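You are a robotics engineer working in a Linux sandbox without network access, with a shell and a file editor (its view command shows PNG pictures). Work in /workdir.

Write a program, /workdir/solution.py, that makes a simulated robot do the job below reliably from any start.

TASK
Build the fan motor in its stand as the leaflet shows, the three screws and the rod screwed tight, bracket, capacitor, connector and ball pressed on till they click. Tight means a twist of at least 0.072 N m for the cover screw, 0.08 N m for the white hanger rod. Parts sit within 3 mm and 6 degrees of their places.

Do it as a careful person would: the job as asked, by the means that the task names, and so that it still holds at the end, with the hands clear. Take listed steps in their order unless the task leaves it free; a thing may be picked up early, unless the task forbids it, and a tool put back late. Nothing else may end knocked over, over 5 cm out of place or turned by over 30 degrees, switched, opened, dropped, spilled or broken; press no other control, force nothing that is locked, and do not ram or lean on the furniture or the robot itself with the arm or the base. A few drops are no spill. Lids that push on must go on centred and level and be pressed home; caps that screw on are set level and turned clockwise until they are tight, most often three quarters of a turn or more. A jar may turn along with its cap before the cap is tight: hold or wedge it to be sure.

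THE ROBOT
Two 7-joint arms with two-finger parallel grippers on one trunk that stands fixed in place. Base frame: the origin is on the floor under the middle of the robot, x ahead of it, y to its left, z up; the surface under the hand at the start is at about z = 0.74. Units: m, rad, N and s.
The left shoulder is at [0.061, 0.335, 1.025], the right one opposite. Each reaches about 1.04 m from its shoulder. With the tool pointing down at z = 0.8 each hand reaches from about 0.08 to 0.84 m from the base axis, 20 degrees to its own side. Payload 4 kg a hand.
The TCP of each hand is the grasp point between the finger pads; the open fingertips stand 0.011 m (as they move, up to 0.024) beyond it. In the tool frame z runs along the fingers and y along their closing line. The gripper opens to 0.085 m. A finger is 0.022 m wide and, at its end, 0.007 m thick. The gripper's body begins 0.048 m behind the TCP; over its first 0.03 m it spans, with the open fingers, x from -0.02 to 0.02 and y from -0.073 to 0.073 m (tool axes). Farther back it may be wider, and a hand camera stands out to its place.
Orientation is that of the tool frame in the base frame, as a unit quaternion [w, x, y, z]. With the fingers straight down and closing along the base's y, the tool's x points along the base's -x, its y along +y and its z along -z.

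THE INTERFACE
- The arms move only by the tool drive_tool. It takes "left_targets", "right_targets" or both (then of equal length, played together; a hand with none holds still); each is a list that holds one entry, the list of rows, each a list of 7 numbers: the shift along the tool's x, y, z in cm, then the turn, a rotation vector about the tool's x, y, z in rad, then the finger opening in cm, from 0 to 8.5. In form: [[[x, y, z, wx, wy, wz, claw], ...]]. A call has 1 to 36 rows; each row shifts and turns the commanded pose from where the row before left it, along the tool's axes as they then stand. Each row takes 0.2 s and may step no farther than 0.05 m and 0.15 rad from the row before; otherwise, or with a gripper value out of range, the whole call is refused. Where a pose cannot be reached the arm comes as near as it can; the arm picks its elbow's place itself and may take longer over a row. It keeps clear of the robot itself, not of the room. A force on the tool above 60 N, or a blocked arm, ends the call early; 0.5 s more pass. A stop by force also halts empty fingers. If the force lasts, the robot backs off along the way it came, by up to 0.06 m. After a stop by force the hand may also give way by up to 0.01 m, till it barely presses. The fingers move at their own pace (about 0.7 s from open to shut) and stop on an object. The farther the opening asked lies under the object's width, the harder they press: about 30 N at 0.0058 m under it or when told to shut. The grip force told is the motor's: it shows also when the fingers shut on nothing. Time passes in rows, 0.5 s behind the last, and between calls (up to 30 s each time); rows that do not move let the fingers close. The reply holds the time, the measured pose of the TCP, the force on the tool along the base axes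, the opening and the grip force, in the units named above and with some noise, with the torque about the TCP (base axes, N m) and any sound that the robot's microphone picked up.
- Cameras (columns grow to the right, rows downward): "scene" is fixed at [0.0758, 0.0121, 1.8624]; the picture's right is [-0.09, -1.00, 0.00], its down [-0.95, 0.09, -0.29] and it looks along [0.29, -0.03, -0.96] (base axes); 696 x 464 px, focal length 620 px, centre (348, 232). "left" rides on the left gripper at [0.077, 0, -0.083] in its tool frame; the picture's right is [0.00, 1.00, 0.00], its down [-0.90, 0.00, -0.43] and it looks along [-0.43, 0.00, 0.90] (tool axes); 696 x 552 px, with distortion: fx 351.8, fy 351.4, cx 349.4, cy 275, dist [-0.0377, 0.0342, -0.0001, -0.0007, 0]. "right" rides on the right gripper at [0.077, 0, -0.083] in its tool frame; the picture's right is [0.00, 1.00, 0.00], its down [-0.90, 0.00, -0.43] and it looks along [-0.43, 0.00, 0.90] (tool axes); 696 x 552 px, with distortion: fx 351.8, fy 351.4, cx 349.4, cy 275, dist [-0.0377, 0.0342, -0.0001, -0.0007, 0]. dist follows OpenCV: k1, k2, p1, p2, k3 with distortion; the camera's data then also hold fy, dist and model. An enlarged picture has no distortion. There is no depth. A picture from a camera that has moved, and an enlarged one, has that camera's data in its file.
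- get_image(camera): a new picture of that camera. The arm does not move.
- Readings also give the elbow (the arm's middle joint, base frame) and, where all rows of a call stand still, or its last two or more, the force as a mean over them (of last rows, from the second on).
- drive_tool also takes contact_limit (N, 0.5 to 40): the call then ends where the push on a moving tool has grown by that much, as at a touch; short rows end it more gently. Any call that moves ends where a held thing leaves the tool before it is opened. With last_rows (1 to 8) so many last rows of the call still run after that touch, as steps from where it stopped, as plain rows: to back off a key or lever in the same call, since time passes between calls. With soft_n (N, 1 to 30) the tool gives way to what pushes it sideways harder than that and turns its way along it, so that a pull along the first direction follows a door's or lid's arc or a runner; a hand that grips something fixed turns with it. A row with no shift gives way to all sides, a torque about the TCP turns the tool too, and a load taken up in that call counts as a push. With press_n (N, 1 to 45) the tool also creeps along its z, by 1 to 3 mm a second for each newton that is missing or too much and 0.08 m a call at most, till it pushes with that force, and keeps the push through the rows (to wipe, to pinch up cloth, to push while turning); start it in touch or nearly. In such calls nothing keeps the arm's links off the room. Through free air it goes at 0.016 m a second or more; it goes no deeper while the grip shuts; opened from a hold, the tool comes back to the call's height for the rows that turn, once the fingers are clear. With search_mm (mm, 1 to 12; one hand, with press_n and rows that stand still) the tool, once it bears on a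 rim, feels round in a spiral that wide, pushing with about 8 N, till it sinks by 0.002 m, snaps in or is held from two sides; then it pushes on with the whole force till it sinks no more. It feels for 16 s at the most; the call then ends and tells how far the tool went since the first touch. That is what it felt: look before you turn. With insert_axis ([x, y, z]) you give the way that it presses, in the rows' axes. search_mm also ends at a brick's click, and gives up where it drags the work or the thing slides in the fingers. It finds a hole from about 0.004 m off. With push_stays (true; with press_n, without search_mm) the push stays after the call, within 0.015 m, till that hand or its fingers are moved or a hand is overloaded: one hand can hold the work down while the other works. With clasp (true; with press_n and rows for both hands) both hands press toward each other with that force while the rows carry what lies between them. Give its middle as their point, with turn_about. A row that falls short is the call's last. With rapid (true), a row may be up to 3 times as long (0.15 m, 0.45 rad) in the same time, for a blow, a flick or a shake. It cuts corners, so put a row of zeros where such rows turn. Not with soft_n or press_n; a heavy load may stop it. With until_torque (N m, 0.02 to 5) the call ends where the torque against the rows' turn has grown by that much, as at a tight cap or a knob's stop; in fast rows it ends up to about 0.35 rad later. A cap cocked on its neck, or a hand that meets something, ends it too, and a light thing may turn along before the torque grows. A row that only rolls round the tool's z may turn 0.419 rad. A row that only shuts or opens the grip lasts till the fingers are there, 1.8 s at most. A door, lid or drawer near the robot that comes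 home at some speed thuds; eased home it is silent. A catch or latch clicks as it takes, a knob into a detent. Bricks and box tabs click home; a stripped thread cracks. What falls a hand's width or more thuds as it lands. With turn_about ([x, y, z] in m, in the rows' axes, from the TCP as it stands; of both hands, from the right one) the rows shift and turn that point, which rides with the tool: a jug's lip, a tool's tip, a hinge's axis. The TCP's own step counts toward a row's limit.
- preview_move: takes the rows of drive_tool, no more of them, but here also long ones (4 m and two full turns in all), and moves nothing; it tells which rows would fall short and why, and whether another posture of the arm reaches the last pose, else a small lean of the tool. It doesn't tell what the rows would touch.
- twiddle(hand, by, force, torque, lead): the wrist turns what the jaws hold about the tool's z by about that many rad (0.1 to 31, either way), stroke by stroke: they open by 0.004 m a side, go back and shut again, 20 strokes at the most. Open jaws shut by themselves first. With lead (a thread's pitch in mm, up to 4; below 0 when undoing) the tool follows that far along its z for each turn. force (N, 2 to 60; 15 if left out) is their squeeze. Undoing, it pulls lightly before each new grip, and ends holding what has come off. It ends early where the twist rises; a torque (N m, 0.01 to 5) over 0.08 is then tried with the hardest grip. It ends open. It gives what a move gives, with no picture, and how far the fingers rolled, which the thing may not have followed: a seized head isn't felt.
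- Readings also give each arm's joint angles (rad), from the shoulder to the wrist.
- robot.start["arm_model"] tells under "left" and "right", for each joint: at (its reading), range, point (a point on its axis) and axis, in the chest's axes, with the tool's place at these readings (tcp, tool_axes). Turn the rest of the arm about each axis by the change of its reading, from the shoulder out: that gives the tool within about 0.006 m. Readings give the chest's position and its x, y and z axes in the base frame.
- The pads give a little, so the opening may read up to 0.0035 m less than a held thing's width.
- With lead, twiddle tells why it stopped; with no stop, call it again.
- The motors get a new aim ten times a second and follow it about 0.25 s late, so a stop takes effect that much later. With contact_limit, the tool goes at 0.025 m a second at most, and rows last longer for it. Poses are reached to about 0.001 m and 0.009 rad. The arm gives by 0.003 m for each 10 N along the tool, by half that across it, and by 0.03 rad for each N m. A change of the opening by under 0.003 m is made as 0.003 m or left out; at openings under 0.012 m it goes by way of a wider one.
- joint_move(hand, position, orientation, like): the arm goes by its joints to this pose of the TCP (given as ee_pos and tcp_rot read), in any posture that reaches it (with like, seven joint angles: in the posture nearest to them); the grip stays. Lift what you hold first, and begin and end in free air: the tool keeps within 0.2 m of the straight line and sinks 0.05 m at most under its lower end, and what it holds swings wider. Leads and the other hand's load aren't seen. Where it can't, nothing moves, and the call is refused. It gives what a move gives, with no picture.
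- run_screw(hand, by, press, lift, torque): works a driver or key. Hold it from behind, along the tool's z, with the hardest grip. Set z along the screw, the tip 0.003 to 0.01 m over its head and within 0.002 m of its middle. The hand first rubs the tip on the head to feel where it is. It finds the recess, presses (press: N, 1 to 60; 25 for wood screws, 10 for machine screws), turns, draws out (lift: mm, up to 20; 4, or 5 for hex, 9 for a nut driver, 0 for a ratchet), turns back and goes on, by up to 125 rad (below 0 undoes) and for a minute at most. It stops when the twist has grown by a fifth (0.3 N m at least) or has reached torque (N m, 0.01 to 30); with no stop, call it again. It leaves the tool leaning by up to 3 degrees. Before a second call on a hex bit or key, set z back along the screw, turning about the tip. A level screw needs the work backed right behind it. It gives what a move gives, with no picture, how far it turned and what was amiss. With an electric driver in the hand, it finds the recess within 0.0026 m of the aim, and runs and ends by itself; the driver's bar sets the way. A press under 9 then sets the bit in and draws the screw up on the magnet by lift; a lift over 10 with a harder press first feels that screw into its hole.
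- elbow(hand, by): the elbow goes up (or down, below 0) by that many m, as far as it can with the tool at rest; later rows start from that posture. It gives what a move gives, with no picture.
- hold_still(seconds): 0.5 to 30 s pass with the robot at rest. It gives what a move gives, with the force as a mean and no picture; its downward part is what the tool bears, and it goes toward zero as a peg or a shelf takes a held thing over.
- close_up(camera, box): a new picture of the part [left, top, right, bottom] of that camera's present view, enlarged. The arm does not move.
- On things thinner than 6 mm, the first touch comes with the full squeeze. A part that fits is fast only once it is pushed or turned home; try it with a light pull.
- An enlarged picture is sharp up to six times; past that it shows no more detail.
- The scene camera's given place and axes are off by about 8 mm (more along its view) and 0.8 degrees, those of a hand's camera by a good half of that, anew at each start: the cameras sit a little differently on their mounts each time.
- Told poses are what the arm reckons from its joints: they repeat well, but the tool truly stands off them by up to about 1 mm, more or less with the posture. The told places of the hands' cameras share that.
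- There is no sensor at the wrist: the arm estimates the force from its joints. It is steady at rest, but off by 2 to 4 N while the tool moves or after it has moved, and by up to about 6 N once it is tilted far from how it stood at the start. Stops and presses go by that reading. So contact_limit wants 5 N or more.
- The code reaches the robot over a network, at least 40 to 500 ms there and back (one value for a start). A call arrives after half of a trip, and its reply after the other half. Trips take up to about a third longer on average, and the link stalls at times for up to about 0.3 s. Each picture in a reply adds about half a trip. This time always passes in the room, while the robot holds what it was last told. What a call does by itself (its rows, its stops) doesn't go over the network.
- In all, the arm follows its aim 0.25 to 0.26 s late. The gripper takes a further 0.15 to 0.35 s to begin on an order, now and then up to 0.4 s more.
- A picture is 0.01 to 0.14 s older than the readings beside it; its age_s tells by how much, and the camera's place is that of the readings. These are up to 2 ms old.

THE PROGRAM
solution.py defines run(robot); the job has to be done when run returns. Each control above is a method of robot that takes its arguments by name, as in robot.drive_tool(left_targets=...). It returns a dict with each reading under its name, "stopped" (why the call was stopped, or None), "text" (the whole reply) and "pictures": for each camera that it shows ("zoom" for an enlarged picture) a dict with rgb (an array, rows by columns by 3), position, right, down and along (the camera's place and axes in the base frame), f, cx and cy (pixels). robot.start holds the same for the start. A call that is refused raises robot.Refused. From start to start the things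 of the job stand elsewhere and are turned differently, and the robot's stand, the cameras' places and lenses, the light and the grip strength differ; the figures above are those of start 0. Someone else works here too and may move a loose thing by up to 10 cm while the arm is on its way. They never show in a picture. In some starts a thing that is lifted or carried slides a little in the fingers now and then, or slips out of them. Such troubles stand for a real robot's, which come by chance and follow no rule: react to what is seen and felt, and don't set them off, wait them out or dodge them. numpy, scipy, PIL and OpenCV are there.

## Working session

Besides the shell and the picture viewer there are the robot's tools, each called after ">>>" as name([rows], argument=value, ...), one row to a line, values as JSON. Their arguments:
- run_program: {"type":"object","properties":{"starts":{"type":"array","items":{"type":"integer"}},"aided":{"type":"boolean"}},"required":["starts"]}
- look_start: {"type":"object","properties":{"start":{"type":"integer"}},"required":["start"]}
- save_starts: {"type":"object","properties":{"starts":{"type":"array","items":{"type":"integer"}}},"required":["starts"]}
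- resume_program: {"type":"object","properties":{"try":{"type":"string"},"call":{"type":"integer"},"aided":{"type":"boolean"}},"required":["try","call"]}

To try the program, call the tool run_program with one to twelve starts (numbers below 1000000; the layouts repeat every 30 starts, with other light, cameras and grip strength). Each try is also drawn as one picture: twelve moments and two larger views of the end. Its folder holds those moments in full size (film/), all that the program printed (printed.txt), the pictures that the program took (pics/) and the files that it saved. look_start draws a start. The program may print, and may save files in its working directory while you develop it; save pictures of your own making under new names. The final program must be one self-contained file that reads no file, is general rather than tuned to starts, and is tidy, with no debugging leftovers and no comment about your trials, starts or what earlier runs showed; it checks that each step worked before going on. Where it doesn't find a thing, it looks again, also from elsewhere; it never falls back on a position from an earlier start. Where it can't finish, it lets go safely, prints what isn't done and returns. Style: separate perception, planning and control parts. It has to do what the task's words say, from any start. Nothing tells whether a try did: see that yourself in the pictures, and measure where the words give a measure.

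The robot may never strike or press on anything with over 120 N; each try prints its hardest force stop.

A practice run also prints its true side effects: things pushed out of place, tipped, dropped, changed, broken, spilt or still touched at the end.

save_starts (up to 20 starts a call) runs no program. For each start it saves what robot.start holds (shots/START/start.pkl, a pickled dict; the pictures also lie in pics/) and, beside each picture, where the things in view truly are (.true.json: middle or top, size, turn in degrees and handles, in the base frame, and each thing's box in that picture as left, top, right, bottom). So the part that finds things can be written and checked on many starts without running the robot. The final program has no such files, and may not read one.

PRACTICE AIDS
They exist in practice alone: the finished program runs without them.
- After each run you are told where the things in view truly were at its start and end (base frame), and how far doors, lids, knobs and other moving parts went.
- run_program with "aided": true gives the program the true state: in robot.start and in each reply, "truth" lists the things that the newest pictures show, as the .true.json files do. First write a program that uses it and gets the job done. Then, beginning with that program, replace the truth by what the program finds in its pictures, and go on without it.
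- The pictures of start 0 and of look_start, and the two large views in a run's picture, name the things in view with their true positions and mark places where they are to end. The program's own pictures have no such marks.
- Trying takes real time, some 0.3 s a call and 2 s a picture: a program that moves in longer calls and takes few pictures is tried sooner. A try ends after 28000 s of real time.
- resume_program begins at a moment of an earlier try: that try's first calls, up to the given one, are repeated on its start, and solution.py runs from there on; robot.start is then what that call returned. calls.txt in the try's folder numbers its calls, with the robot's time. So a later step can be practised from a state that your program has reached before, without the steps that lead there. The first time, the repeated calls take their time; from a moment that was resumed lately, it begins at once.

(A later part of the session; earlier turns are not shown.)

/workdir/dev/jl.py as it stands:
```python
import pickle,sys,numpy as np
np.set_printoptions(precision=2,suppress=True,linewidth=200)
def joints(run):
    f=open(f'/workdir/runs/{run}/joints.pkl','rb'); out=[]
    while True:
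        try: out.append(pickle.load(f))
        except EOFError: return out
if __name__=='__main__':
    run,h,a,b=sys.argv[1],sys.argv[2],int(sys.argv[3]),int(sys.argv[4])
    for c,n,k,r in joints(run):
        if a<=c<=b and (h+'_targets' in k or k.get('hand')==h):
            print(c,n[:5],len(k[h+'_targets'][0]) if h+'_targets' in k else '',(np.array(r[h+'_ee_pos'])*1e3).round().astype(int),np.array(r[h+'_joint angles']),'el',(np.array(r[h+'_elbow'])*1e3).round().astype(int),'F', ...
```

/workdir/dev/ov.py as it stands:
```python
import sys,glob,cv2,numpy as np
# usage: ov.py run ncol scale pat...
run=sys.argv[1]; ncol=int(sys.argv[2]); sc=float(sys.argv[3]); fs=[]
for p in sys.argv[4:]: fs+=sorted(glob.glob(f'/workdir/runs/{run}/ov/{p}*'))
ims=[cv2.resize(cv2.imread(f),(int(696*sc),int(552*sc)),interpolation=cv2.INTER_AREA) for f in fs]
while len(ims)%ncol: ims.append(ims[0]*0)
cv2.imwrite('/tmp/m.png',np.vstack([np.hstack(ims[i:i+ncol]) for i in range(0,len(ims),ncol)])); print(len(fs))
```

```bash
cd /workdir; cat src/f_control.py; python3 dev/jl.py 032_start40 right 406 451 | cut -c1-200
```

```text
# ======================================================================================
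# Control: the arms
# ======================================================================================

ARM_GIVE = 0.5 * MM     # for each newton of a steady push

# A held part: its pose in the tool frame, the width between the pads, and how it can be put down again.
Load = namedtuple('Load', 'shape pose width resting')


class Link:
    """Passes calls on to the robot and keeps its latest readings."""

    def __init__(self, robot):
        self.robot, self.readings, self.snapped = robot, robot.start, False

    def act(self, control, **arguments):
        try:
            self.readings = getattr(self.robot, control)(**arguments)
        except self.robot.Refused as refusal:
            raise Failure(f'{control} was refused: {refusal}')
        self.snapped |= any('heard' in line and ('snap' in line or 'click' in line)
                            for line in self.readings['text'].splitlines())
        return self.readings


class Hand:
    """One arm with its gripper and camera."""

    def __init__(self, link, name):
        self.link, self.name = link, name
        self.side = 1 if name == 'left' else -1
        start = link.robot.start
        chest = Pose(start['chest position'], orthonormal(np.array(start['chest axes']).T))
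        self.arm = Linkage(start['arm_model'][name], chest, self.side)
        self.home = None            # where it waits
        self.bias = np.zeros(3)     # added to told places, so that both hands agree on the motor
        self.camera_error, self.white = Pose(), np.ones(3)
        self.aim, self.claw, self.load = self.pose, self.opening, None

    def reading(self, what):
        return np.array(self.link.readings[f'{self.name}_{what}'])

    @property
    def pose(self):
        return Pose(self.reading('ee_pos') + self.bias, Rotation.from_quat(np.roll(self.reading('tcp_rot'), -1)).as_matrix())

    @property
    def opening(self):
        return float(self.reading('opening'))

    @property
    def body(self):
        return gripper(self.pose, self.opening)

    @property
    def forearm(self):
        _, elbow, wrist = self.arm.forward(self.reading('joint angles'))[1][1::2]
        return Thing(FOREARM, Pose(elbow, swing(Z, unit(wrist - elbow))))

    @property
    def twisted(self):
        """Whether the wrist has turned over on passing its straight position. It then has little room to move."""
        joints = self.reading('joint angles')
        return joints[5] < 0 and abs(joints[4]) > np.pi / 2

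    @property
    def carried(self):
        return Thing(self.load.shape, self.pose @ self.load.pose)

    @property
    def outline(self):
        """Points on the gripper and on what it holds, in the tool frame."""
        points = gripper(Pose(), max(self.opening, self.claw)).skin[::2]
        return np.vstack([points, self.load.pose @ self.load.shape.skin[::3]]) if self.load else points

    def holds(self, width):
        return -4 * MM < self.opening - width < 2.5 * MM

    def oversees(self, point):
        return self.side * point[1] > 0 or length((point - self.arm.shoulder)[:2]) < 0.68

    def reluctance(self, point):
        """The cost of sending this hand to a point: it keeps to its own side."""
        return 4 * max(0, -self.side * point[1])

    def play(self, poses, rest=0, **options):
        """Runs through poses and openings row by row. Tells whether the robot ended that early."""
        rows, start = [], self.aim
        for goal in [*poses, *[None] * rest]:
            step = Pose()
            if isinstance(goal, Pose):
                step, self.aim = self.aim.inv() @ goal, goal
            elif goal is not None:
                self.claw = goal
            rows.append([*(step.p * 100).tolist(), *turn_vector(step.R).tolist(), min(float(self.claw), FULL_OPENING) * 100])
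        for first in range(0, len(rows), 36):
            stop = self.link.act('drive_tool', **{f'{self.name}_targets': [rows[first:first + 36]]}, **options)['stopped']
            if stop:
                course = unit(self.aim.p - start.p)
                on_line = self.aim.shifted(course * ((self.pose.p - self.aim.p) @ course))
                self.aim = on_line if "row's line" in stop else self.pose
                return True
        return False

    def move(self, goal, step=40 * MM, rest=0, tolerance=8 * MM):
        """A straight move through free air. If the hand misses its aim, it takes its bearings and goes on."""
        if self.follow(goal, step, rest, 3 * MM) or self.follow(goal, step, rest, 8 * MM):
            return
        if length(self.pose.p - goal.p) > tolerance or length(turn_vector(self.pose.R @ goal.R.T)) > 12 * tolerance:
            raise Failure(f'the {self.name} hand cannot reach {goal.p.round(3)}')

    def follow(self, goal, step, rest, tolerance):
        """Goes in legs short enough to keep the elbow up. Rows are relative, so each reading serves to correct
        the idea of where they have put the aim. Tells whether the hand kept to that aim."""
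        poses = self.arm.line(self.aim, goal, step)
        long_way = len(poses) > 5
        while poses:
            count = self.arm.leg(self.reading('joint angles'), poses) if long_way else len(poses)
            leg, poses = poses[:count], poses[count:]
            if self.play(leg, 0 if poses else rest):
                raise Failure(f'the {self.name} hand was stopped: {self.link.readings["stopped"]}')
            miss = self.aim.inv() @ self.pose
            if length(miss.p) > tolerance or length(turn_vector(miss.R)) > 0.1:
                self.aim = self.pose
                return False
            self.aim = self.aim @ Pose(0.4 * miss.p, turn(0.2 * turn_vector(miss.R)))
            if long_way:
                self.raise_elbow()
        return True

    def back_off(self, way):
        self.move(self.aim @ Pose(-Z * way))

    def raise_elbow(self):
        if self.arm.elbow_astray(self.reading('joint angles')):
            self.link.act('elbow', hand=self.name, by=0.3)

    def swing_to(self, goal, like=None):
        """A move by the joints, high above the bench; into the posture with the elbow up, if no other is given."""
        self.link.act('joint_move', hand=self.name, position=(goal.p - self.bias).tolist(),
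                      orientation=np.roll(Rotation.from_matrix(goal.R).as_quat(), 1).tolist(),
                      like=(self.arm.posture(goal) if like is None else like).tolist())
        self.aim = goal if length(self.pose.p - goal.p) < 3 * MM else self.pose

    def untwist(self, place):
        """Goes to a place with room all round. There the wrist straightens, turns back, and bends again."""
        self.swing_to(place, self.reading('joint angles'))
        for joints, bend in (self.reading('joint angles'), -0.15), (self.arm.posture(place), 0.15):
            joints[5] = bend
            self.swing_to(self.arm.forward(joints)[0], joints)
        self.swing_to(place)

    def feel(self, goal, limit=7):
        """Goes towards the goal until the tool touches something. Tells whether it did."""
        return self.play(self.arm.line(self.aim, goal, 4 * MM), contact_limit=limit)

    def push(self, force, offsets=()):
        """Presses straight down with that force for a while, and eases off. Meanwhile the tool may go through
        some offsets from where it stands."""
        way = [self.aim.shifted(offset) for offset in offsets]
        if not self.play(way, 3 if way else 8, press_n=force, insert_axis=(-Z @ self.aim.R).tolist()):
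            pressed = self.pose
            self.aim = pressed.shifted(-Z * force * ARM_GIVE)
            self.play([pressed], rest=1)
        self.aim = self.pose

    def twiddle(self, angle, torque, lead=0.0):
        """Turns what is between the fingers clockwise. Tells whether the twist rose to that torque."""
        reply = self.link.act('twiddle', hand=self.name, by=angle, force=30, torque=torque, lead=lead / MM)
        self.aim, self.claw = self.pose, self.opening
        return 'torque asked' in (reply['stopped'] or '')

    def set_claw(self, opening):
        self.play([opening], rest=1)

    def spread(self):
        """Takes the fingers out of the camera's sight with the next move."""
        self.claw = max(self.claw, 0.06)

    def picture(self, point, radius, others=()):
        """An enlarged picture of what lies within the radius round the point."""
        seen = (self.pose @ CAMERA_ON_TOOL @ self.camera_error).inv() @ point
        lens = self.link.robot.start['pictures'][self.name]
        size = np.array(lens['rgb'].shape[1::-1])
        ray = seen[:2] / seen[2]
        middle = np.array([lens['cx'], lens['cy']]) + lens['f'] * ray * (1 + lens['dist'][0] * ray @ ray)
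        half = size * np.clip(radius * lens['f'] * length(seen) / seen[2] ** 2 / size[1], 1 / 12, 1 / 2)
        middle = np.clip(middle, half, size - half)
        reply = self.link.robot.close_up(camera=self.name, box=np.r_[middle - half, middle + half].tolist())
        picture = dict(reply['pictures']['zoom'])
        picture['position'] = picture['position'] + self.bias
        return View(picture, self.camera_error, self.white, [self.body, *others])
406 drive 11 [ 444 -167  772] [ 0.22  0.69 -0.26  1.95  0.33  0.54  0.45] el [ 322 -278 1350] F [ 1 -1  4] o19.1
407 drive 2 [ 444 -166  772] [ 0.22  0.69 -0.26  1.95  0.33  0.54  0.44] el [ 322 -277 1350] F [ 0 -1  5] o3.9
408 drive 5 [ 443 -167  790] [ 0.2   0.65 -0.28  1.94  0.31  0.59  0.46] el [ 310 -284 1360] F [ 1 -1 -1] o0.0
410 drive 2 [ 443 -167  830] [ 0.17  0.57 -0.32  1.91  0.28  0.69  0.49] el [ 285 -297 1379] F [-1 -1 -1] o0.0
411 drive 7 [ 443 -167 1020] [ 0.09  0.31 -0.41  1.6   0.13  1.25  0.62] el [ 187 -324 1426] F [ 0 -2 -1] o60.5
412 drive 10 [ 424 -184 1020] [ 0.17  0.25 -0.27  1.67  0.07  1.24 -0.07] el [ 162 -319 1433] F [1 0 0] o60.5
414 drive 1 [ 403 -193 1019] [ 0.15  0.2  -0.27  1.74  0.06  1.22 -0.06] el [ 140 -323 1438] F [0 1 0] o60.5
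415 drive 8 [ 403 -192  892] [ 0.19  0.36 -0.25  1.98  0.13  0.81 -0.13] el [ 207 -307 1418] F [0 0 1] o60.5
417 drive 1 [ 402 -194  892] [ 0.19  0.36 -0.24  1.99  0.12  0.8  -0.13] el [ 206 -308 1419] F [1 0 1] o60.5
418 drive 4 [ 402 -194  849] [ 0.21  0.45 -0.22  2.05  0.16  0.67 -0.17] el [ 237 -297 1405] F [1 0 2] o60.5
420 drive 2 [ 458 -172  849] [ 0.23  0.55 -0.21  1.85  0.16  0.76 -0.15] el [ 273 -286 1385] F [ 0 -2  1] o60.5
421 drive 3 [ 457 -172  824] [ 0.24  0.59 -0.2   1.88  0.17  0.69 -0.17] el [ 287 -280 1376] F [0 0 0] o60.5
423 drive 2 [ 458 -172  825] [ 0.23  0.59 -0.2   1.87  0.17  0.7  -0.16] el [ 288 -282 1375] F [ 1 -2  0] o18.7
424 drive 8 [ 444 -168  824] [ 0.11  0.6  -0.41  1.91  0.35  0.7   0.41] el [ 296 -310 1373] F [0 0 0] o18.7
425 drive 3 [ 444 -169  803] [ 0.13  0.64 -0.38  1.93  0.38  0.65  0.38] el [ 309 -303 1363] F [0 0 0] o18.7
427 drive 11 [ 444 -169  772] [ 0.16  0.7  -0.34  1.94  0.41  0.56  0.35] el [ 329 -292 1346] F [ 0 -1  1] o18.7
428 drive 1 [ 444 -169  772] [ 0.16  0.7  -0.34  1.94  0.41  0.56  0.35] el [ 328 -292 1347] F [-1 -1  5] o18.7
429 drive 2 [ 445 -168  772] [ 0.16  0.7  -0.34  1.94  0.41  0.56  0.35] el [ 328 -292 1347] F [-1 -1  5] o3.9
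430 drive 5 [ 444 -169  793] [ 0.14  0.66 -0.36  1.94  0.39  0.61  0.37] el [ 315 -300 1358] F [ 0 -1 -2] o0.0
432 drive 2 [ 444 -169  833] [ 0.11  0.58 -0.41  1.9   0.34  0.72  0.41] el [ 289 -311 1377] F [ 0 -1 -2] o0.0
433 drive 7 [ 443 -169 1020] [ 0.02  0.33 -0.51  1.6   0.17  1.26  0.57] el [ 192 -334 1424] F [ 0 -1 -2] o60.1
434 drive 10 [ 425 -187 1020] [ 0.08  0.25 -0.36  1.67  0.09  1.23 -0.09] el [ 163 -328 1433] F [0 0 1] o60.1
436 drive 1 [ 403 -195 1020] [ 0.07  0.2  -0.37  1.74  0.08  1.21 -0.08] el [ 140 -330 1438] F [-1 -2  2] o60.1
437 drive 8 [ 403 -195  892] [ 0.12  0.37 -0.33  1.98  0.16  0.81 -0.17] el [ 211 -318 1417] F [ 0 -1  1] o60.1
439 drive 1 [ 403 -196  892] [ 0.12  0.37 -0.33  1.99  0.16  0.81 -0.17] el [ 210 -318 1418] F [0 0 0] o60.1
440 drive 4 [ 402 -195  848] [ 0.15  0.46 -0.29  2.05  0.21  0.67 -0.21] el [ 242 -308 1404] F [ 0 -1  0] o60.1
442 drive 2 [ 458 -174  848] [ 0.15  0.56 -0.31  1.85  0.23  0.77 -0.22] el [ 280 -301 1383] F [-1 -1  1] o60.1
443 drive 3 [ 457 -174  825] [ 0.17  0.6  -0.29  1.88  0.25  0.7  -0.24] el [ 293 -295 1374] F [ 0 -1  1] o60.1
445 drive 2 [ 457 -174  825] [ 0.17  0.6  -0.29  1.88  0.25  0.7  -0.24] el [ 293 -295 1374] F [ 0 -1  1] o19.1
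446 drive 8 [ 444 -171  824] [ 0.05  0.62 -0.48  1.91  0.43  0.72  0.32] el [ 302 -323 1369] F [0 1 0] o18.7
447 drive 3 [ 444 -170  803] [ 0.08  0.66 -0.45  1.93  0.45  0.66  0.29] el [ 314 -316 1360] F [0 1 1] o19.1
449 drive 11 [ 444 -170  772] [ 0.11  0.72 -0.4   1.95  0.5   0.57  0.26] el [ 334 -305 1344] F [-2 -2  6] o19.1
450 drive 2 [ 444 -170  772] [ 0.12  0.72 -0.4   1.94  0.5   0.58  0.26] el [ 334 -304 1343] F [-1 -1  6] o3.9
451 drive 5 [ 444 -170  795] [ 0.09  0.67 -0.44  1.93  0.46  0.64  0.28] el [ 320 -313 1356] F [-1 -2 -1] o0.0
```

```bash
cd /workdir; W=220 dev/lg 032_start40 385 520 "zzzz" | head -70; grep -n "SCREW" src/c_parts.py src/e_planning.py
```

```text
 386 842 likeness 0.99
 392 853 sank left left 7.20 at (646.5 105.6 820.0)
 393 854 gauged -0.80
 393 854 ===== screw 2 cpu 80 23:44
 401 869 examined right screw q 0.59 (437.4 -180.2 752.0) tilt 81.0 yaw -114.1 moved (-1.1 0.1 0.0) truth d(-0.6 -3.2 1.0) t81 y126.0
 401 869 grasp pass right in footing (-13.0 0.0 24.6) lean 0 tilt 0 roll 43 open 19.00
 405 876 hover (-0.4 0.2 0.0) edge 0.39
 406 879 sank right left 2.40 at (443.1 -168.7 772.7)
 408 882 !! drive_tool ['stopped in row 3 (right hand): the held thing left the tool; the commanded pose is now the measured one']
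 408 882 PRINT screw 2: the right hand was stopped: stopped in row 3 (right hand): the held thing left the tool; the commanded pose is now the measured one 
 416 895 recognised 1 of 1 screw 0.60 437,-181;
 422 901 examined right screw q 0.61 (437.6 -182.4 752.0) tilt 81.0 yaw -115.2 moved (0 -0.6 0.0) truth d(-0.4 -3.4 1.0) t81 y125.0
 422 901 grasp pass right in footing (-13.0 0.0 24.6) lean 0 tilt 0 roll 42 open 19.00
 426 908 hover (-0.1 0.3 0.0) edge 0.39
 428 912 sank right left 2.20 at (443.5 -170.7 772.5)
 430 915 !! drive_tool ['stopped in row 4 (right hand): the held thing left the tool; the commanded pose is now the measured one']
 430 915 PRINT screw 2: the right hand was stopped: stopped in row 4 (right hand): the held thing left the tool; the commanded pose is now the measured one 
 438 928 recognised 1 of 1 screw 0.63 438,-183;
 444 934 examined right screw q 0.59 (438.0 -184.0 752.0) tilt 81.0 yaw -116.4 moved (0 -0.6 0.0) truth d(0.0 -3.0 1.0) t81 y123.0
 444 934 grasp shift right in footing (-13.0 0.0 24.6) lean 0 tilt 0 roll 41 open 19.00
 448 941 hover (0.5 -0.3 0) edge 0.36
 449 945 sank right left 2.20 at (443.5 -172.2 772.5)
 451 948 !! drive_tool ['stopped in row 4 (right hand): the held thing left the tool; the commanded pose is now the measured one']
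 451 948 PRINT screw 2: the right hand was stopped: stopped in row 4 (right hand): the held thing left the tool; the commanded pose is now the measured one 
 459 960 recognised 1 of 1 screw 0.65 448,-186;
 465 968 examined right screw q 0.66 (425.4 -19.1 752.0) tilt 81.0 yaw 175.5 moved (2.2 0.6 8.0) truth d(-0.6 -2.1 1.0) t81 y55.0
 465 968 grasp pass left in footing (-13.0 0.0 24.6) lean 0 tilt 0 roll 38 open 9.50
 473 985 examined left screw q 0.50 (426.1 -19.4 752.0) tilt 81.0 yaw 176.4 moved (0.7 -0.3 0) truth d(0.1 -2.4 1.0) t81 y55.0
 473 985 grasp pass left in footing (-13.0 0.0 24.6) lean 0 tilt 0 roll 39 open 9.50
 477 992 hover (0.0 0.4 0.0) edge 0.38
 479 997 sank left left 3.70 at (439.8 -20.8 774.0)
 480 999 !! drive_tool ['stopped in row 2 (left hand): the held thing left the tool; the commanded pose is now the measured one']
 482 1002 PRINT screw 2: the fingers missed the screw 
 490 1019 examined right screw q 0.66 (426.9 -29.9 752.0) tilt 81.0 yaw -160.9 moved (0.8 -10.4 0) truth d(-0.1 -1.9 1.0) t81 y-79.0
 490 1019 grasp shift right in footing (1.0 -3.9 24.7) lean 0 tilt 0 roll 84 open 34.80
 493 1027 !! elbow ['elbow']
 495 1029 hover (-1.3 1.2 0.0) edge 0.38
 496 1032 sank right left 1.00 at (424.4 -25.8 771.3)
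 498 1036 picked opening 20.70 in hand (-7.6 9.5 22.9) grip 32.90
 503 1046 sank right left 11.10 at (580.5 -194.7 772.5)
 505 1049 laid down (578.1 -199.1 751.2) tilt 81.1 yaw 135.4
 511 1056 examined right screw q 0.64 (449.0 -186.7 752.0) tilt 81.0 yaw -86.1 moved (0.4 -0.2 0) truth d(0 -2.7 1.0) t81 y-27.0
 511 1056 grasp pass right in footing (-13.0 0.0 24.6) lean 0 tilt 0 roll 72 open 13.00
 516 1065 hover (-0.2 0.2 0) edge 0.37
 517 1069 sank right left 2.20 at (448.2 -174.4 772.5)
 519 1076 picked opening 3.90 in hand (-2.7 0.0 22.9) grip 15.00
src/c_parts.py:68:SCREW = Shape(
src/e_planning.py:262:    SCREW: [Hold(8.8, (12.5,), leans=0)],
src/e_planning.py:275:    SCREW: [Hold(5, (0.7,), (-13, 0), bearings=ACROSS_Y, leans=0)],
src/e_planning.py:295:    (SCREW, FALLEN): [Hold(8.8, (0.7, 2.5), (x, 0), bearings=ACROSS_Y, leans=10) for x in (0, 8, 15)]
src/e_planning.py:493:PUSHES = {BEARING: (18, 11), STATOR: (0, 104), SPACER: (17.5, 10), UPPER_COVER: (26, 36.6), SCREW: (0, 20),
src/e_planning.py:526:SCREW_PITCH, ROD_PITCH = 0.8 * MM, 1.5 * MM
src/e_planning.py:582:    screws = [Step(f'screw {k + 1}', SCREW, 'upper cover', (*(EAR_RADIUS / MM * heading(angle))[:2], -4.7), 10.3, 7.5, 7.5,
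```

```bash
cd /workdir; cat src/e_planning.py | head -400
```

```text
# ======================================================================================
# Planning
# ======================================================================================

class Failure(Exception):
    """A step did not work out."""


WRIST_TO_TCP, ARM_REACH, ARM_FOLDED = 0.3095, 0.712, 0.27
WAITING_HEIGHT = 1.06
CEILING = 1.16      # a hand does not climb higher to get past something


class Linkage:
    """Kinematics of one arm."""

    def __init__(self, model, chest, side):
        self.chest, self.side, self.limits = chest, side, np.array(model['range'])
        self.at, self.points, self.axes = np.array(model['at']), np.array(model['point']), unit(np.array(model['axis']))
        self.shoulder = chest @ np.r_[self.points[0, :2], self.points[1, 2]]
        self.tool = Pose(model['tcp'], orthonormal(np.array(model['tool_axes']).T))
        self.wall = -np.inf                     # the y of the wall
        self.neighbour = np.zeros((0, 3))       # points along the other arm, where it waits

    def forward(self, joints):
        p, R, points, axes = self.chest.p, self.chest.R, [], []
        for point, axis, angle in zip(self.points, self.axes, joints - self.at):
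            points.append(p + R @ point)
            axes.append(R @ axis)
            R = R @ turn(axis * angle)
            p = points[-1] - R @ point
        return Pose(p, R) @ self.tool, np.array(points), np.array(axes)

    def towards(self, goal, joints, free=np.ones(7)):
        """The least motion of the free joints that brings the tool towards the goal, and how far that is."""
        pose, points, axes = self.forward(joints)
        error = np.r_[goal.p - pose.p, turn_vector(goal.R @ pose.R.T)]
        jacobian = np.vstack([np.cross(axes, pose.p - points).T, axes.T]) * free
        step = np.linalg.solve(jacobian.T @ jacobian + 1e-4 * np.eye(7), jacobian.T @ error)
        return step * 0.5 / max(np.abs(step).max(), 0.5), length(error)

    def bones(self, joints):
        """Points along the arm, from the shoulder to the TCP."""
        pose, points, _ = self.forward(joints)
        return along(np.array([*points[1::2], pose.p]), 0.05)

    def wrist(self, tool):
        """The way from the shoulder to the wrist."""
        return tool.p - tool.axis * WRIST_TO_TCP - self.shoulder

    def azimuth(self, point):
        return bearing_of(point - self.shoulder)

    def roll(self, tool):
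        """How far the hand's camera is turned from the side away from the shoulder."""
        return wrap(lean_and_bearing(tool)[1] - bearing_of(self.wrist(tool)))

    def spans(self, tool):
        wrist = self.wrist(tool)
        return ARM_FOLDED < length(wrist) < ARM_REACH and min(tool.p[1], self.shoulder[1] + wrist[1]) > self.wall + 0.11

    def posture(self, goal):
        """Joint angles that reach the goal with the elbow up and clear of the other arm, or None."""
        if not self.spans(goal):
            return None
        joints = np.array([-self.side * bearing_of(self.wrist(goal)), 0.5, 0, 1.6, 0, 1.1, -self.side * self.roll(goal)])
        for _ in range(20):
            step, miss = self.towards(goal, joints, np.arange(7) != 2)
            if miss < 3 * MM:
                apart = np.all(length(self.bones(joints)[:, None] - self.neighbour) > 0.15)
                return joints if apart and np.all(np.abs(joints) < self.limits[:, 1] - 0.1) else None
            joints += step
        return None

    def elbow_astray(self, joints, leeway=0):
        """Whether the elbow has swung far from its highest place, or towards a wall that is near."""
        shoulder, elbow, wrist = self.forward(joints)[1][1::2]
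        left = unit(np.cross(Z, wrist - shoulder))
        swivel = np.arctan2((elbow - shoulder) @ left, (elbow - shoulder) @ np.cross(unit(wrist - shoulder), left))
        return abs(swivel) > 0.45 + 0.35 * leeway or (swivel < -0.06 and elbow[1] < self.wall + 0.12 - 0.02 * leeway)

    def leg(self, joints, poses):
        """How many of the poses the arm can go through before its elbow has to be raised."""
        for count, pose in enumerate(poses[:24], 1):
            for _ in range(2):
                joints = joints + self.towards(pose, joints)[0]
            if count > 1 and self.elbow_astray(joints, 1):
                break
        return count

    def reaches(self, *goals):
        return all(map(self.spans, goals)) and all(self.posture(goal) is not None for goal in goals)

    def drawn_in(self, tool):
        """The pose, brought towards the shoulder as far as the arm needs."""
        wrist = self.wrist(tool)
        excess = np.hypot(*wrist[:2]) - np.sqrt(max((ARM_REACH - 5 * MM) ** 2 - wrist[2] ** 2, 0))
        return tool.shifted(-heading(bearing_of(wrist)) * max(excess, 0))

    def line(self, start, goal, step, turn_step=0.14):
        """Poses on the straight way to the goal, rolling the way that the wrist has room for."""
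        (lean, bearing), (new_lean, new_bearing) = lean_and_bearing(start), lean_and_bearing(goal)
        roll = wrap(new_bearing - bearing)
        if abs(roll) > 0.3:
            roll = bearing_of(self.wrist(goal)) + self.roll(goal) - bearing_of(self.wrist(start)) - self.roll(start)
        shift, tip = goal.p - start.p, new_lean - lean
        count = int(max(length(shift) / step, (abs(roll) + length(tip)) / turn_step)) + 1
        weights = np.ones(count) if count < 3 else np.r_[0.4, np.ones(count), 0.4]
        return [Pose(start.p + t * shift, turn(lean + t * tip) @ pointing_down(Z, bearing + t * roll).R)
                for t in np.cumsum(weights) / weights.sum()]


class Scene:
    """What is known to be where."""

    def __init__(self):
        self.motor = None       # the lower cover's pose
        self.loose, self.fixtures, self.built = [], [], {}

    @property
    def bench(self):
        return self.motor.p[2] - RIM_HEIGHT if self.motor else BENCH_TOP

    @property
    def things(self):
        return [*self.loose, *self.fixtures, *self.built.values()]

    def over_stand(self, point):
        return np.abs(point - self.motor.p)[:2].max() < 0.095

    def near(self, point, radius, but=None):
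        return [thing for thing in self.things
                if thing is not but and length(thing.middle - point) < radius + thing.shape.size]

    def free_spots(self, shape, near, but=None):
        """Places on the boards with room round them, the best first."""
        spots_ = [self.motor.p * [1, 1, 0] + [x, y * side, self.bench + BOARD_HEIGHT] for side in (-1, 1)
                  for x in np.arange(-0.11, 0.11, 0.015) for y in np.arange(0.17, 0.42, 0.015)]
        others = [thing for thing in self.things if thing is not but]
        gaps = np.min([thing.distance(np.array(spots_) + Z * 7 * MM) for thing in others], axis=0) - shape.size
        merit = np.minimum(gaps, 0.045) - 0.08 * length(spots_ - near)
        return [spots_[k] for k in np.argsort(-merit) if gaps[k] > 0.01]


def room(points, things, enough=0.03):
    """The least distance of the points from the things, as far as it is less than enough."""
    for thing in things:
        offsets = points - thing.middle
        near = points[np.einsum('ij,ij->i', offsets, offsets) < (thing.shape.size + max(enough, 0)) ** 2]
        if len(near):
            enough = min(enough, thing.distance(near).min())
    return enough


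def crowding(gap, wanted):
    """The cost of having less room than wanted."""
    return 3 * max(0, 1 - gap / wanted) ** 2


def cheapest(options, judge):
    """The best of (cost, option) pairs. The judge gives a further cost and a result, or None for no good."""
    least, best = np.inf, None
    for cost, option in sorted(options, key=lambda pair: pair[0]):
        if cost >= least - 0.1:
            break
        verdict = judge(option)
        if verdict and cost + verdict[0] < least:
            least, best = cost + verdict[0], verdict[1]
    return least, best


def route(arm, start, goal, outline, things, floor):
    """Waypoints up, across and down for a hand whose outline, with what it holds, is given in its tool frame."""
    def clear(a, b, margin):
        way = arm.line(a, b, 15 * MM, 0.15)
        points = np.vstack([pose @ outline for pose in way])
        return ((a is start or all(map(arm.spans, way)))
                and points[:, 2].min() > floor + margin and room(points, things, margin) >= margin)

    ends = min(min(room(pose @ outline, things), (pose @ outline)[:, 2].min() - floor) for pose in (start, goal))
    slight = min(ends - MM, 2 * MM)
    near = length((goal.p - start.p)[:2]) < 15 * MM and np.trace(goal.R.T @ start.R) > 2.97
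    heights = max(start.p[2], goal.p[2]) + np.array([0, 0.02, 0.04, 0.07, 0.1, 0.14, 0.19, 0.25, 0.32])
    for margin in (20 * MM, 8 * MM, slight):
        for height in heights[heights <= max(heights[0], CEILING)]:
            up, over = (arm.drawn_in(pose.shifted(Z * (height - pose.p[2]))) for pose in (start, goal))
            if clear(up, over, slight if near else margin) and clear(start, up, slight) and clear(over, goal, slight):
                return [pose for pose, last in ((up, start), (over, goal)) if length(pose.p - last.p) > MM] + [goal]
    raise Failure(f'there is no free way to {goal.p.round(3)}')


def viewpoint(arm, wish, outline, things, point, distance, slant, drawback, allowed=lambda tool: True):
    """A tool pose from which the hand's camera sees the point from that distance and slant; if it can be,
    with the camera on the side of the wished bearing, and at a place that has little drawback."""
    azimuth = arm.azimuth(point)

    def judge(option):
        bearing, lean, farther = option
        eye = point + (distance + farther) * (heading(bearing) * np.sin(slant) + Z * np.cos(slant))
        tool = pointing_down(Z, bearing)
        tool = leaning(tool.shifted(eye - tool @ CAMERA_ON_TOOL.p), bearing, max(slant - 32 * DEG, 0), eye)
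        tool = leaning(tool, azimuth + np.pi, lean, eye)
        seen = (tool @ CAMERA_ON_TOOL).inv() @ point
        if not arm.spans(tool) or not -0.45 < seen[1] / seen[2] < 0.33 or abs(seen[0] / seen[2]) > 0.5:
            return None
        way_down = np.vstack([tool @ outline + Z * lift for lift in np.linspace(0, max(WAITING_HEIGHT - tool.p[2], 0.04), 4)])
        if not allowed(tool) or room(way_down, things) < 15 * MM or not arm.reaches(tool):
            return None
        return drawback(eye) + 3 * abs(seen[0] / seen[2]), tool

    bearings = [wish] + [azimuth + k * 20 * DEG for k in range(-8, 9)]
    options = [(1.5 * abs(wrap(bearing - wish)) + 2 * lean + 12 * farther, (bearing, lean, farther))
               for bearing in bearings for lean in np.arange(0, 41, 8) * DEG for farther in (0, 0.03, 0.07, 0.12)]
    tool = cheapest(options, judge)[1]
    if tool is None:
        raise Failure(f'{point.round(3)} cannot be looked at')
    return tool


def plan_look(arm, outline, things, point, distance, slant, bearing):
    """A viewpoint from which nothing hides the point."""
    others = [thing for thing in things if thing.distance(point[None])[0] > 12 * MM]
    return viewpoint(arm, bearing, outline, things, point, distance, slant,
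                     lambda eye: 2 * any(thing.hides(point[None], eye)[0] for thing in others))


def plan_side_look(arm, outline, things, part, holder, holding_arm):
    """A viewpoint that shows much of a part in the holder's fingers, and across the sight of the holder's camera.
    The arm that looks keeps to its own side of the one that holds."""
    own_sight = unit(holder.pose @ CAMERA_ON_TOOL.p - part.middle)
    own_side = arm.side * unit(np.cross(Z, holding_arm.wrist(holder.pose)))

    def drawback(eye):
        edges = part.pose @ part.shape.outline(part.pose.inv() @ eye)[:, :3]
        return 4 * holder.hides(edges, eye).mean() + 2 * max(unit(eye - part.middle) @ own_sight, 0) ** 2

    def allowed(tool):
        hand, wrist = (tool @ [0 * Z, -Z * WRIST_TO_TCP] - holding_arm.shoulder) @ own_side
        return hand > 0 and wrist > 0.17

    return viewpoint(arm, arm.side * 110 * DEG, outline, things, part.middle, 0.23 + part.shape.size, 58 * DEG,
                     drawback, allowed)


# A way to take a thing that rests in one of its lies. Figures are in mm, in the frame of its footing: the
# width between the pads, the heights that the fingertips may have, the point between them and its shifts
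# along the pads. The bearings of the camera's side and the greatest lean are in degrees.
Hold = namedtuple('Hold', 'width tips centre shifts bearings leans cost', defaults=[(0, 0), (0,), range(0, 360, 15), 30, 0])
Grasp = namedtuple('Grasp', 'hand tool width opening')

ACROSS_X, ACROSS_Y = (90, 270), (0, 180)

# Holds with which an upright part can be put into the motor.
WORKING_HOLDS = {
    BEARING: [Hold(35, (2.5, 4.5, 7))],
    RING: [Hold(11, (1.5,), 56.5 * heading((k + 90) * DEG)[:2], bearings=(k, k + 180), leans=0) for k in range(0, 360, 20)],
    STATOR: [Hold(14.8, (62, 72), leans=50)],
    SPACER: [Hold(21.5, (1.8, 3.5, 5.5), leans=40)],
    UPPER_COVER: [Hold(45, (25.5, 28))],
    SCREW: [Hold(8.8, (12.5,), leans=0)],
    COLLAR: [Hold(21.5, (5, 8, 11), shifts=(0, -6, 6))],
    BRACKET: [Hold(21.6, (4.5, 7), bearings=[k + j for k in ACROSS_X for j in (0, -15, 15, -30, 30)])],
    CAPACITOR: [Hold(34, (10, 14), bearings=ACROSS_X, shifts=(0, -5, 5))],
    CONNECTOR: [Hold(28, (8.5, 11), bearings=ACROSS_X, shifts=(0, -5, 5))],
    ROD: [Hold(21.8, (72,))],
    BELL: [Hold(32, (58, 61))],
    BALL: [Hold(46.8, (8, 12))],
}

# Holds for a part that has fallen over. A screw is taken by its foot, to be passed to the other hand. The other
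# parts are taken near their tops with the fingers aslant, to be stood upright.
FALLEN_HOLDS = {
    SCREW: [Hold(5, (0.7,), (-13, 0), bearings=ACROSS_Y, leans=0)],
    SPACER: [Hold(21.5, (8, 9.5), (5.7, 0), bearings=ACROSS_Y, leans=55)],
    COLLAR: [Hold(21.5, (8, 9.5), (x, 0), bearings=ACROSS_Y, leans=55) for x in (4, 7)],
    CAPACITOR: [Hold(34, (8, 10), (0, -6), bearings=ACROSS_X, leans=55)],
    CONNECTOR: [Hold(28, (8, 10), (0, -4.5), bearings=ACROSS_X, leans=55)],
    ROD: [Hold(21.8, (8, 10), (10, 0), bearings=ACROSS_Y, leans=55)],
}

# Holds for a part that lies upside down, to be passed to the other hand.
OVERTURNED_HOLDS = {
    BRACKET: [Hold(39.4, (8,), (0, y), bearings=ACROSS_X, leans=40) for y in (-28, 28)],
    CONNECTOR: [Hold(16, (10,), bearings=ACROSS_Y)],
    BALL: [Hold(46.8, (2, 4.5), leans=20)],
}

USEFUL_HOLDS = {UPRIGHT: WORKING_HOLDS, FALLEN: FALLEN_HOLDS, OVERTURNED: OVERTURNED_HOLDS}

# Holds that only serve to lay a part down where there is more room.
SHIFTING_HOLDS = {
    (RING, UPRIGHT): [hold._replace(tips=(8.5,)) for hold in WORKING_HOLDS[RING]],
    (SCREW, FALLEN): [Hold(8.8, (0.7, 2.5), (x, 0), bearings=ACROSS_Y, leans=10) for x in (0, 8, 15)]
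    + [Hold(20 * abs(np.sin(k * DEG)) + 5.6 * abs(np.cos(k * DEG)), (0.7,), (0, 0), (0, -4, 4, -8, 8, -12, 12), (k, k + 180), 0, 1.5)
       for k in range(15, 180, 15)],
    (BRACKET, UPRIGHT): [Hold(39.4, (1.5,), (0, y), bearings=ACROSS_X) for y in (0, -25, 25)],
    (BRACKET, OVERTURNED): [Hold(39.4, (8,), bearings=ACROSS_X, shifts=(0, -12, 12))],
    (CAPACITOR, UPRIGHT): [Hold(16, (12, 18), bearings=ACROSS_Y, shifts=(0, -10, 10))],
    (CAPACITOR, FALLEN): [Hold(34, (3, 8, 11), bearings=ACROSS_X, shifts=(0, -10, 10, -16, 16)),
                          Hold(26, (3, 8, 11), bearings=ACROSS_Y, shifts=(0, -10, 10, -18, 18))],
    (CONNECTOR, UPRIGHT): [Hold(16, (8, 12), bearings=ACROSS_Y, shifts=(0, -10, 10))],
    (CONNECTOR, FALLEN): [Hold(18, (3, 8, 11), bearings=ACROSS_Y, shifts=(0, -10, 10))],
    (CONNECTOR, OVERTURNED): [Hold(28, (8, 12), bearings=ACROSS_X, shifts=(0, -6, 6))],
}


def tool_poses(holds, footing):
    """All tool poses that the holds allow, with their costs and widths."""
    for hold in holds:
        width, leans = hold.width * MM, range(-hold.leans, hold.leans + 1, 10)
        for (rank, tips), shift, bearing, lean in itertools.product(enumerate(hold.tips), hold.shifts, hold.bearings, leans):
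            contact = np.r_[hold.centre, tips + 4] * MM + heading(bearing * DEG) * shift * MM
            tool = pointing_down(contact + Z * (finger_length(width) - 4 * MM), bearing * DEG)
            tool = footing @ leaning(tool, bearing * DEG, lean * DEG, contact)
            cost = hold.cost + 0.3 * rank + 0.08 * abs(shift) + 0.05 * abs(lean)
            yield cost + 1.2 * angle_between(tool.axis, -Z), tool, width


def plan_grasp(hands, thing, holds, scene, ground, sequel, whim):
    """The best grasp of a thing. The sequel gives the cost of going on from a grasp, or None; the whim
    gives a cost by chance, so that a grasp that has failed is not tried over and over."""
    others = scene.near(thing.middle, 0.2, but=thing)
    hands = [hand for hand in hands if hand.oversees(thing.middle)]

    def judge(grasp):
        hand, tool, width, opening = grasp
        if not hand.arm.spans(tool):
            return None
        wide, shut = gripper(tool, opening).skin, gripper(tool, width + 2 * MM).skin
        sunk = wide + tool.axis * (finger_length(width) - finger_length(opening))
        if ground.distance(sunk).min() < 0.4 * MM or room(shut, [thing], MM) < -0.4 * MM:
            return None
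        gap = room(np.vstack([wide, shut]), others, 6 * MM)
        if gap > 0.8 * MM:
            gap = room(np.vstack([wide + Z * lift * MM for lift in (0, 5, 12, 24, 45)]), [thing, *others], gap)
        if gap < 0.8 * MM or not hand.arm.reaches(tool, above(tool, thing)):
            return None
        further = sequel(grasp)
        return None if further is None else (further + crowding(gap, 5 * MM), grasp)

    options = [(cost + 0.25 * abs(hand.arm.roll(tool)) + 0.4 * narrow + hand.reluctance(thing.middle) + whim(hand, tool),
                Grasp(hand, tool, width, width + play * MM))
               for cost, tool, width in tool_poses(holds, thing.footing) for hand in hands
               for narrow, play in enumerate((14, 8, 4.5))]
    return cheapest(options, judge)[1]


def plan_drag(hand, thing, scene, ground, whim):
    """For a thing that leaves no room for the fingers: the tool pose with the shut fingertips on its top, and the
    way along which they draw it into the open."""
    others = scene.near(thing.middle, 0.2, but=thing)
    top = np.r_[thing.middle[:2], thing.skin[:, 2].max() + finger_length(0)]

    def cost_of(way):
        swept = [thing.skin + way * share for share in (0.1, 0.3, 0.6, 1)]
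        uneven = abs(ground.distance(swept[-1]).min() - ground.distance(thing.skin).min()) + np.ptp(ground.distance(thing.middle + [0 * Z, way]))
        return 150 * uneven - 100 * sum(min(gap, 3 * gap) for gap in (room(points, others) for points in swept))

    def judge(option):
        tool, way = option
        gap = room(np.vstack([gripper(tool, 0).skin + way * share for share in (0, 0.5, 1)]), others, 6 * MM)
        if gap < MM or not hand.arm.reaches(tool, tool.shifted(way + Z * 0.04)):
            return None
        return crowding(gap, 6 * MM), option

    ways = [(cost_of(way) + 2 * whim(hand, upright(Z, bearing_of(way))), way) for way in 0.035 * unit(ring_points(1, 0, 0.4))]
    tools = [pointing_down(top, hand.arm.azimuth(top) + roll) for roll in np.arange(-90, 91, 30) * DEG]
    plan = cheapest([(cost + 0.25 * abs(hand.arm.roll(tool)), (tool, way)) for cost, way in ways for tool in tools], judge)[1]
    if not plan:
        raise Failure(f'there is no room for the fingers at the {thing.shape.name}')
    return plan


def overhangs(screw, ground):
    """Whether a fallen screw's foot may hang over an edge, where the pads would miss it."""
    return ground.distance(screw.footing @ [-X * 17 * MM])[0] > 5 * MM


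def cost_of_righting(grasp, thing):
    """The cost of standing a fallen thing upright with a grasp, or None if the gripper would meet the ground."""
    tool = thing.pose.inv() @ grasp.tool
    gap, lean = gripper(tool, grasp.width + 8 * MM).skin[:, 2].min(), angle_between(tool.axis, -Z)
    if gap < 1.5 * MM or lean > 58 * DEG:
        return None
    return crowding(gap, 4 * MM) + 3 * lean


def above(tool, thing):
    """The pose from which the fingers go down over a thing, and to which they lift it."""
    return tool.shifted(Z * max(thing.skin[:, 2].max() + 0.035 - tool.p[2], 0.03))


def plan_setting(arm, carried, opening, seat, things, rise, slack, turns, now=None):
    """The best tool pose for putting a part on its seat, given its pose in the tool. The part comes down from
    that rise, and the fingers may be stopped as far above as the slack. The hand's camera is best on the side
    away from the other hand."""
    def judge(tool):
        if not arm.spans(tool):
```

```bash
cd /workdir; python3 dev/ov.py 032_start40 3 0.6 0401 0405 0426 0477 0516 0511; W=200 dev/lg 032_start39 0 2000 "zzz" | grep -B6 "PRINT screw" | cut -c1-170 | head -40
```

```text
8
 409 856 laid down (428.8 -273.2 751.6) tilt 81.0 yaw -0.3
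 415 863 examined right screw q 0.69 (428.6 -273.7 751.6) tilt 81.0 yaw -0.7 moved (-0.2 -0.5 0.0) truth d(0.6 -0.7 0.6) t81 y-120.0
 415 863 grasp pass right in footing (-13.0 0 24.6) lean 0 tilt 0 roll -10 open 19.00
 419 868 hover (0.3 0.2 0.0) edge 0.52
 421 872 sank right left 2.00 at (415.9 -273.8 771.9)
 423 875 !! drive_tool ['stopped in row 4 (right hand): the held thing left the tool; the commanded pose is now the measured one']
 423 875 PRINT screw 2: the right hand was stopped: stopped in row 4 (right hand): the held thing left the tool; the commanded pose is now the measured one 
 431 886 recognised 1 of 1 screw 0.73 428,-274;
 437 892 examined right screw q 0.68 (428.6 -274.4 751.6) tilt 81.0 yaw -4.5 moved (0.1 -0.1 0) truth d(0.6 -0.4 0.6) t81 y-124.0
 437 892 grasp pass right in footing (-13.0 0.0 24.6) lean 0 tilt 0 roll -14 open 19.00
 441 897 hover (0.5 -0.2 0.0) edge 0.50
 442 900 sank right left 2.20 at (415.9 -273.7 772.1)
 444 903 !! drive_tool ['stopped in row 4 (right hand): the held thing left the tool; the commanded pose is now the measured one']
 444 903 PRINT screw 2: the right hand was stopped: stopped in row 4 (right hand): the held thing left the tool; the commanded pose is now the measured one 
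```

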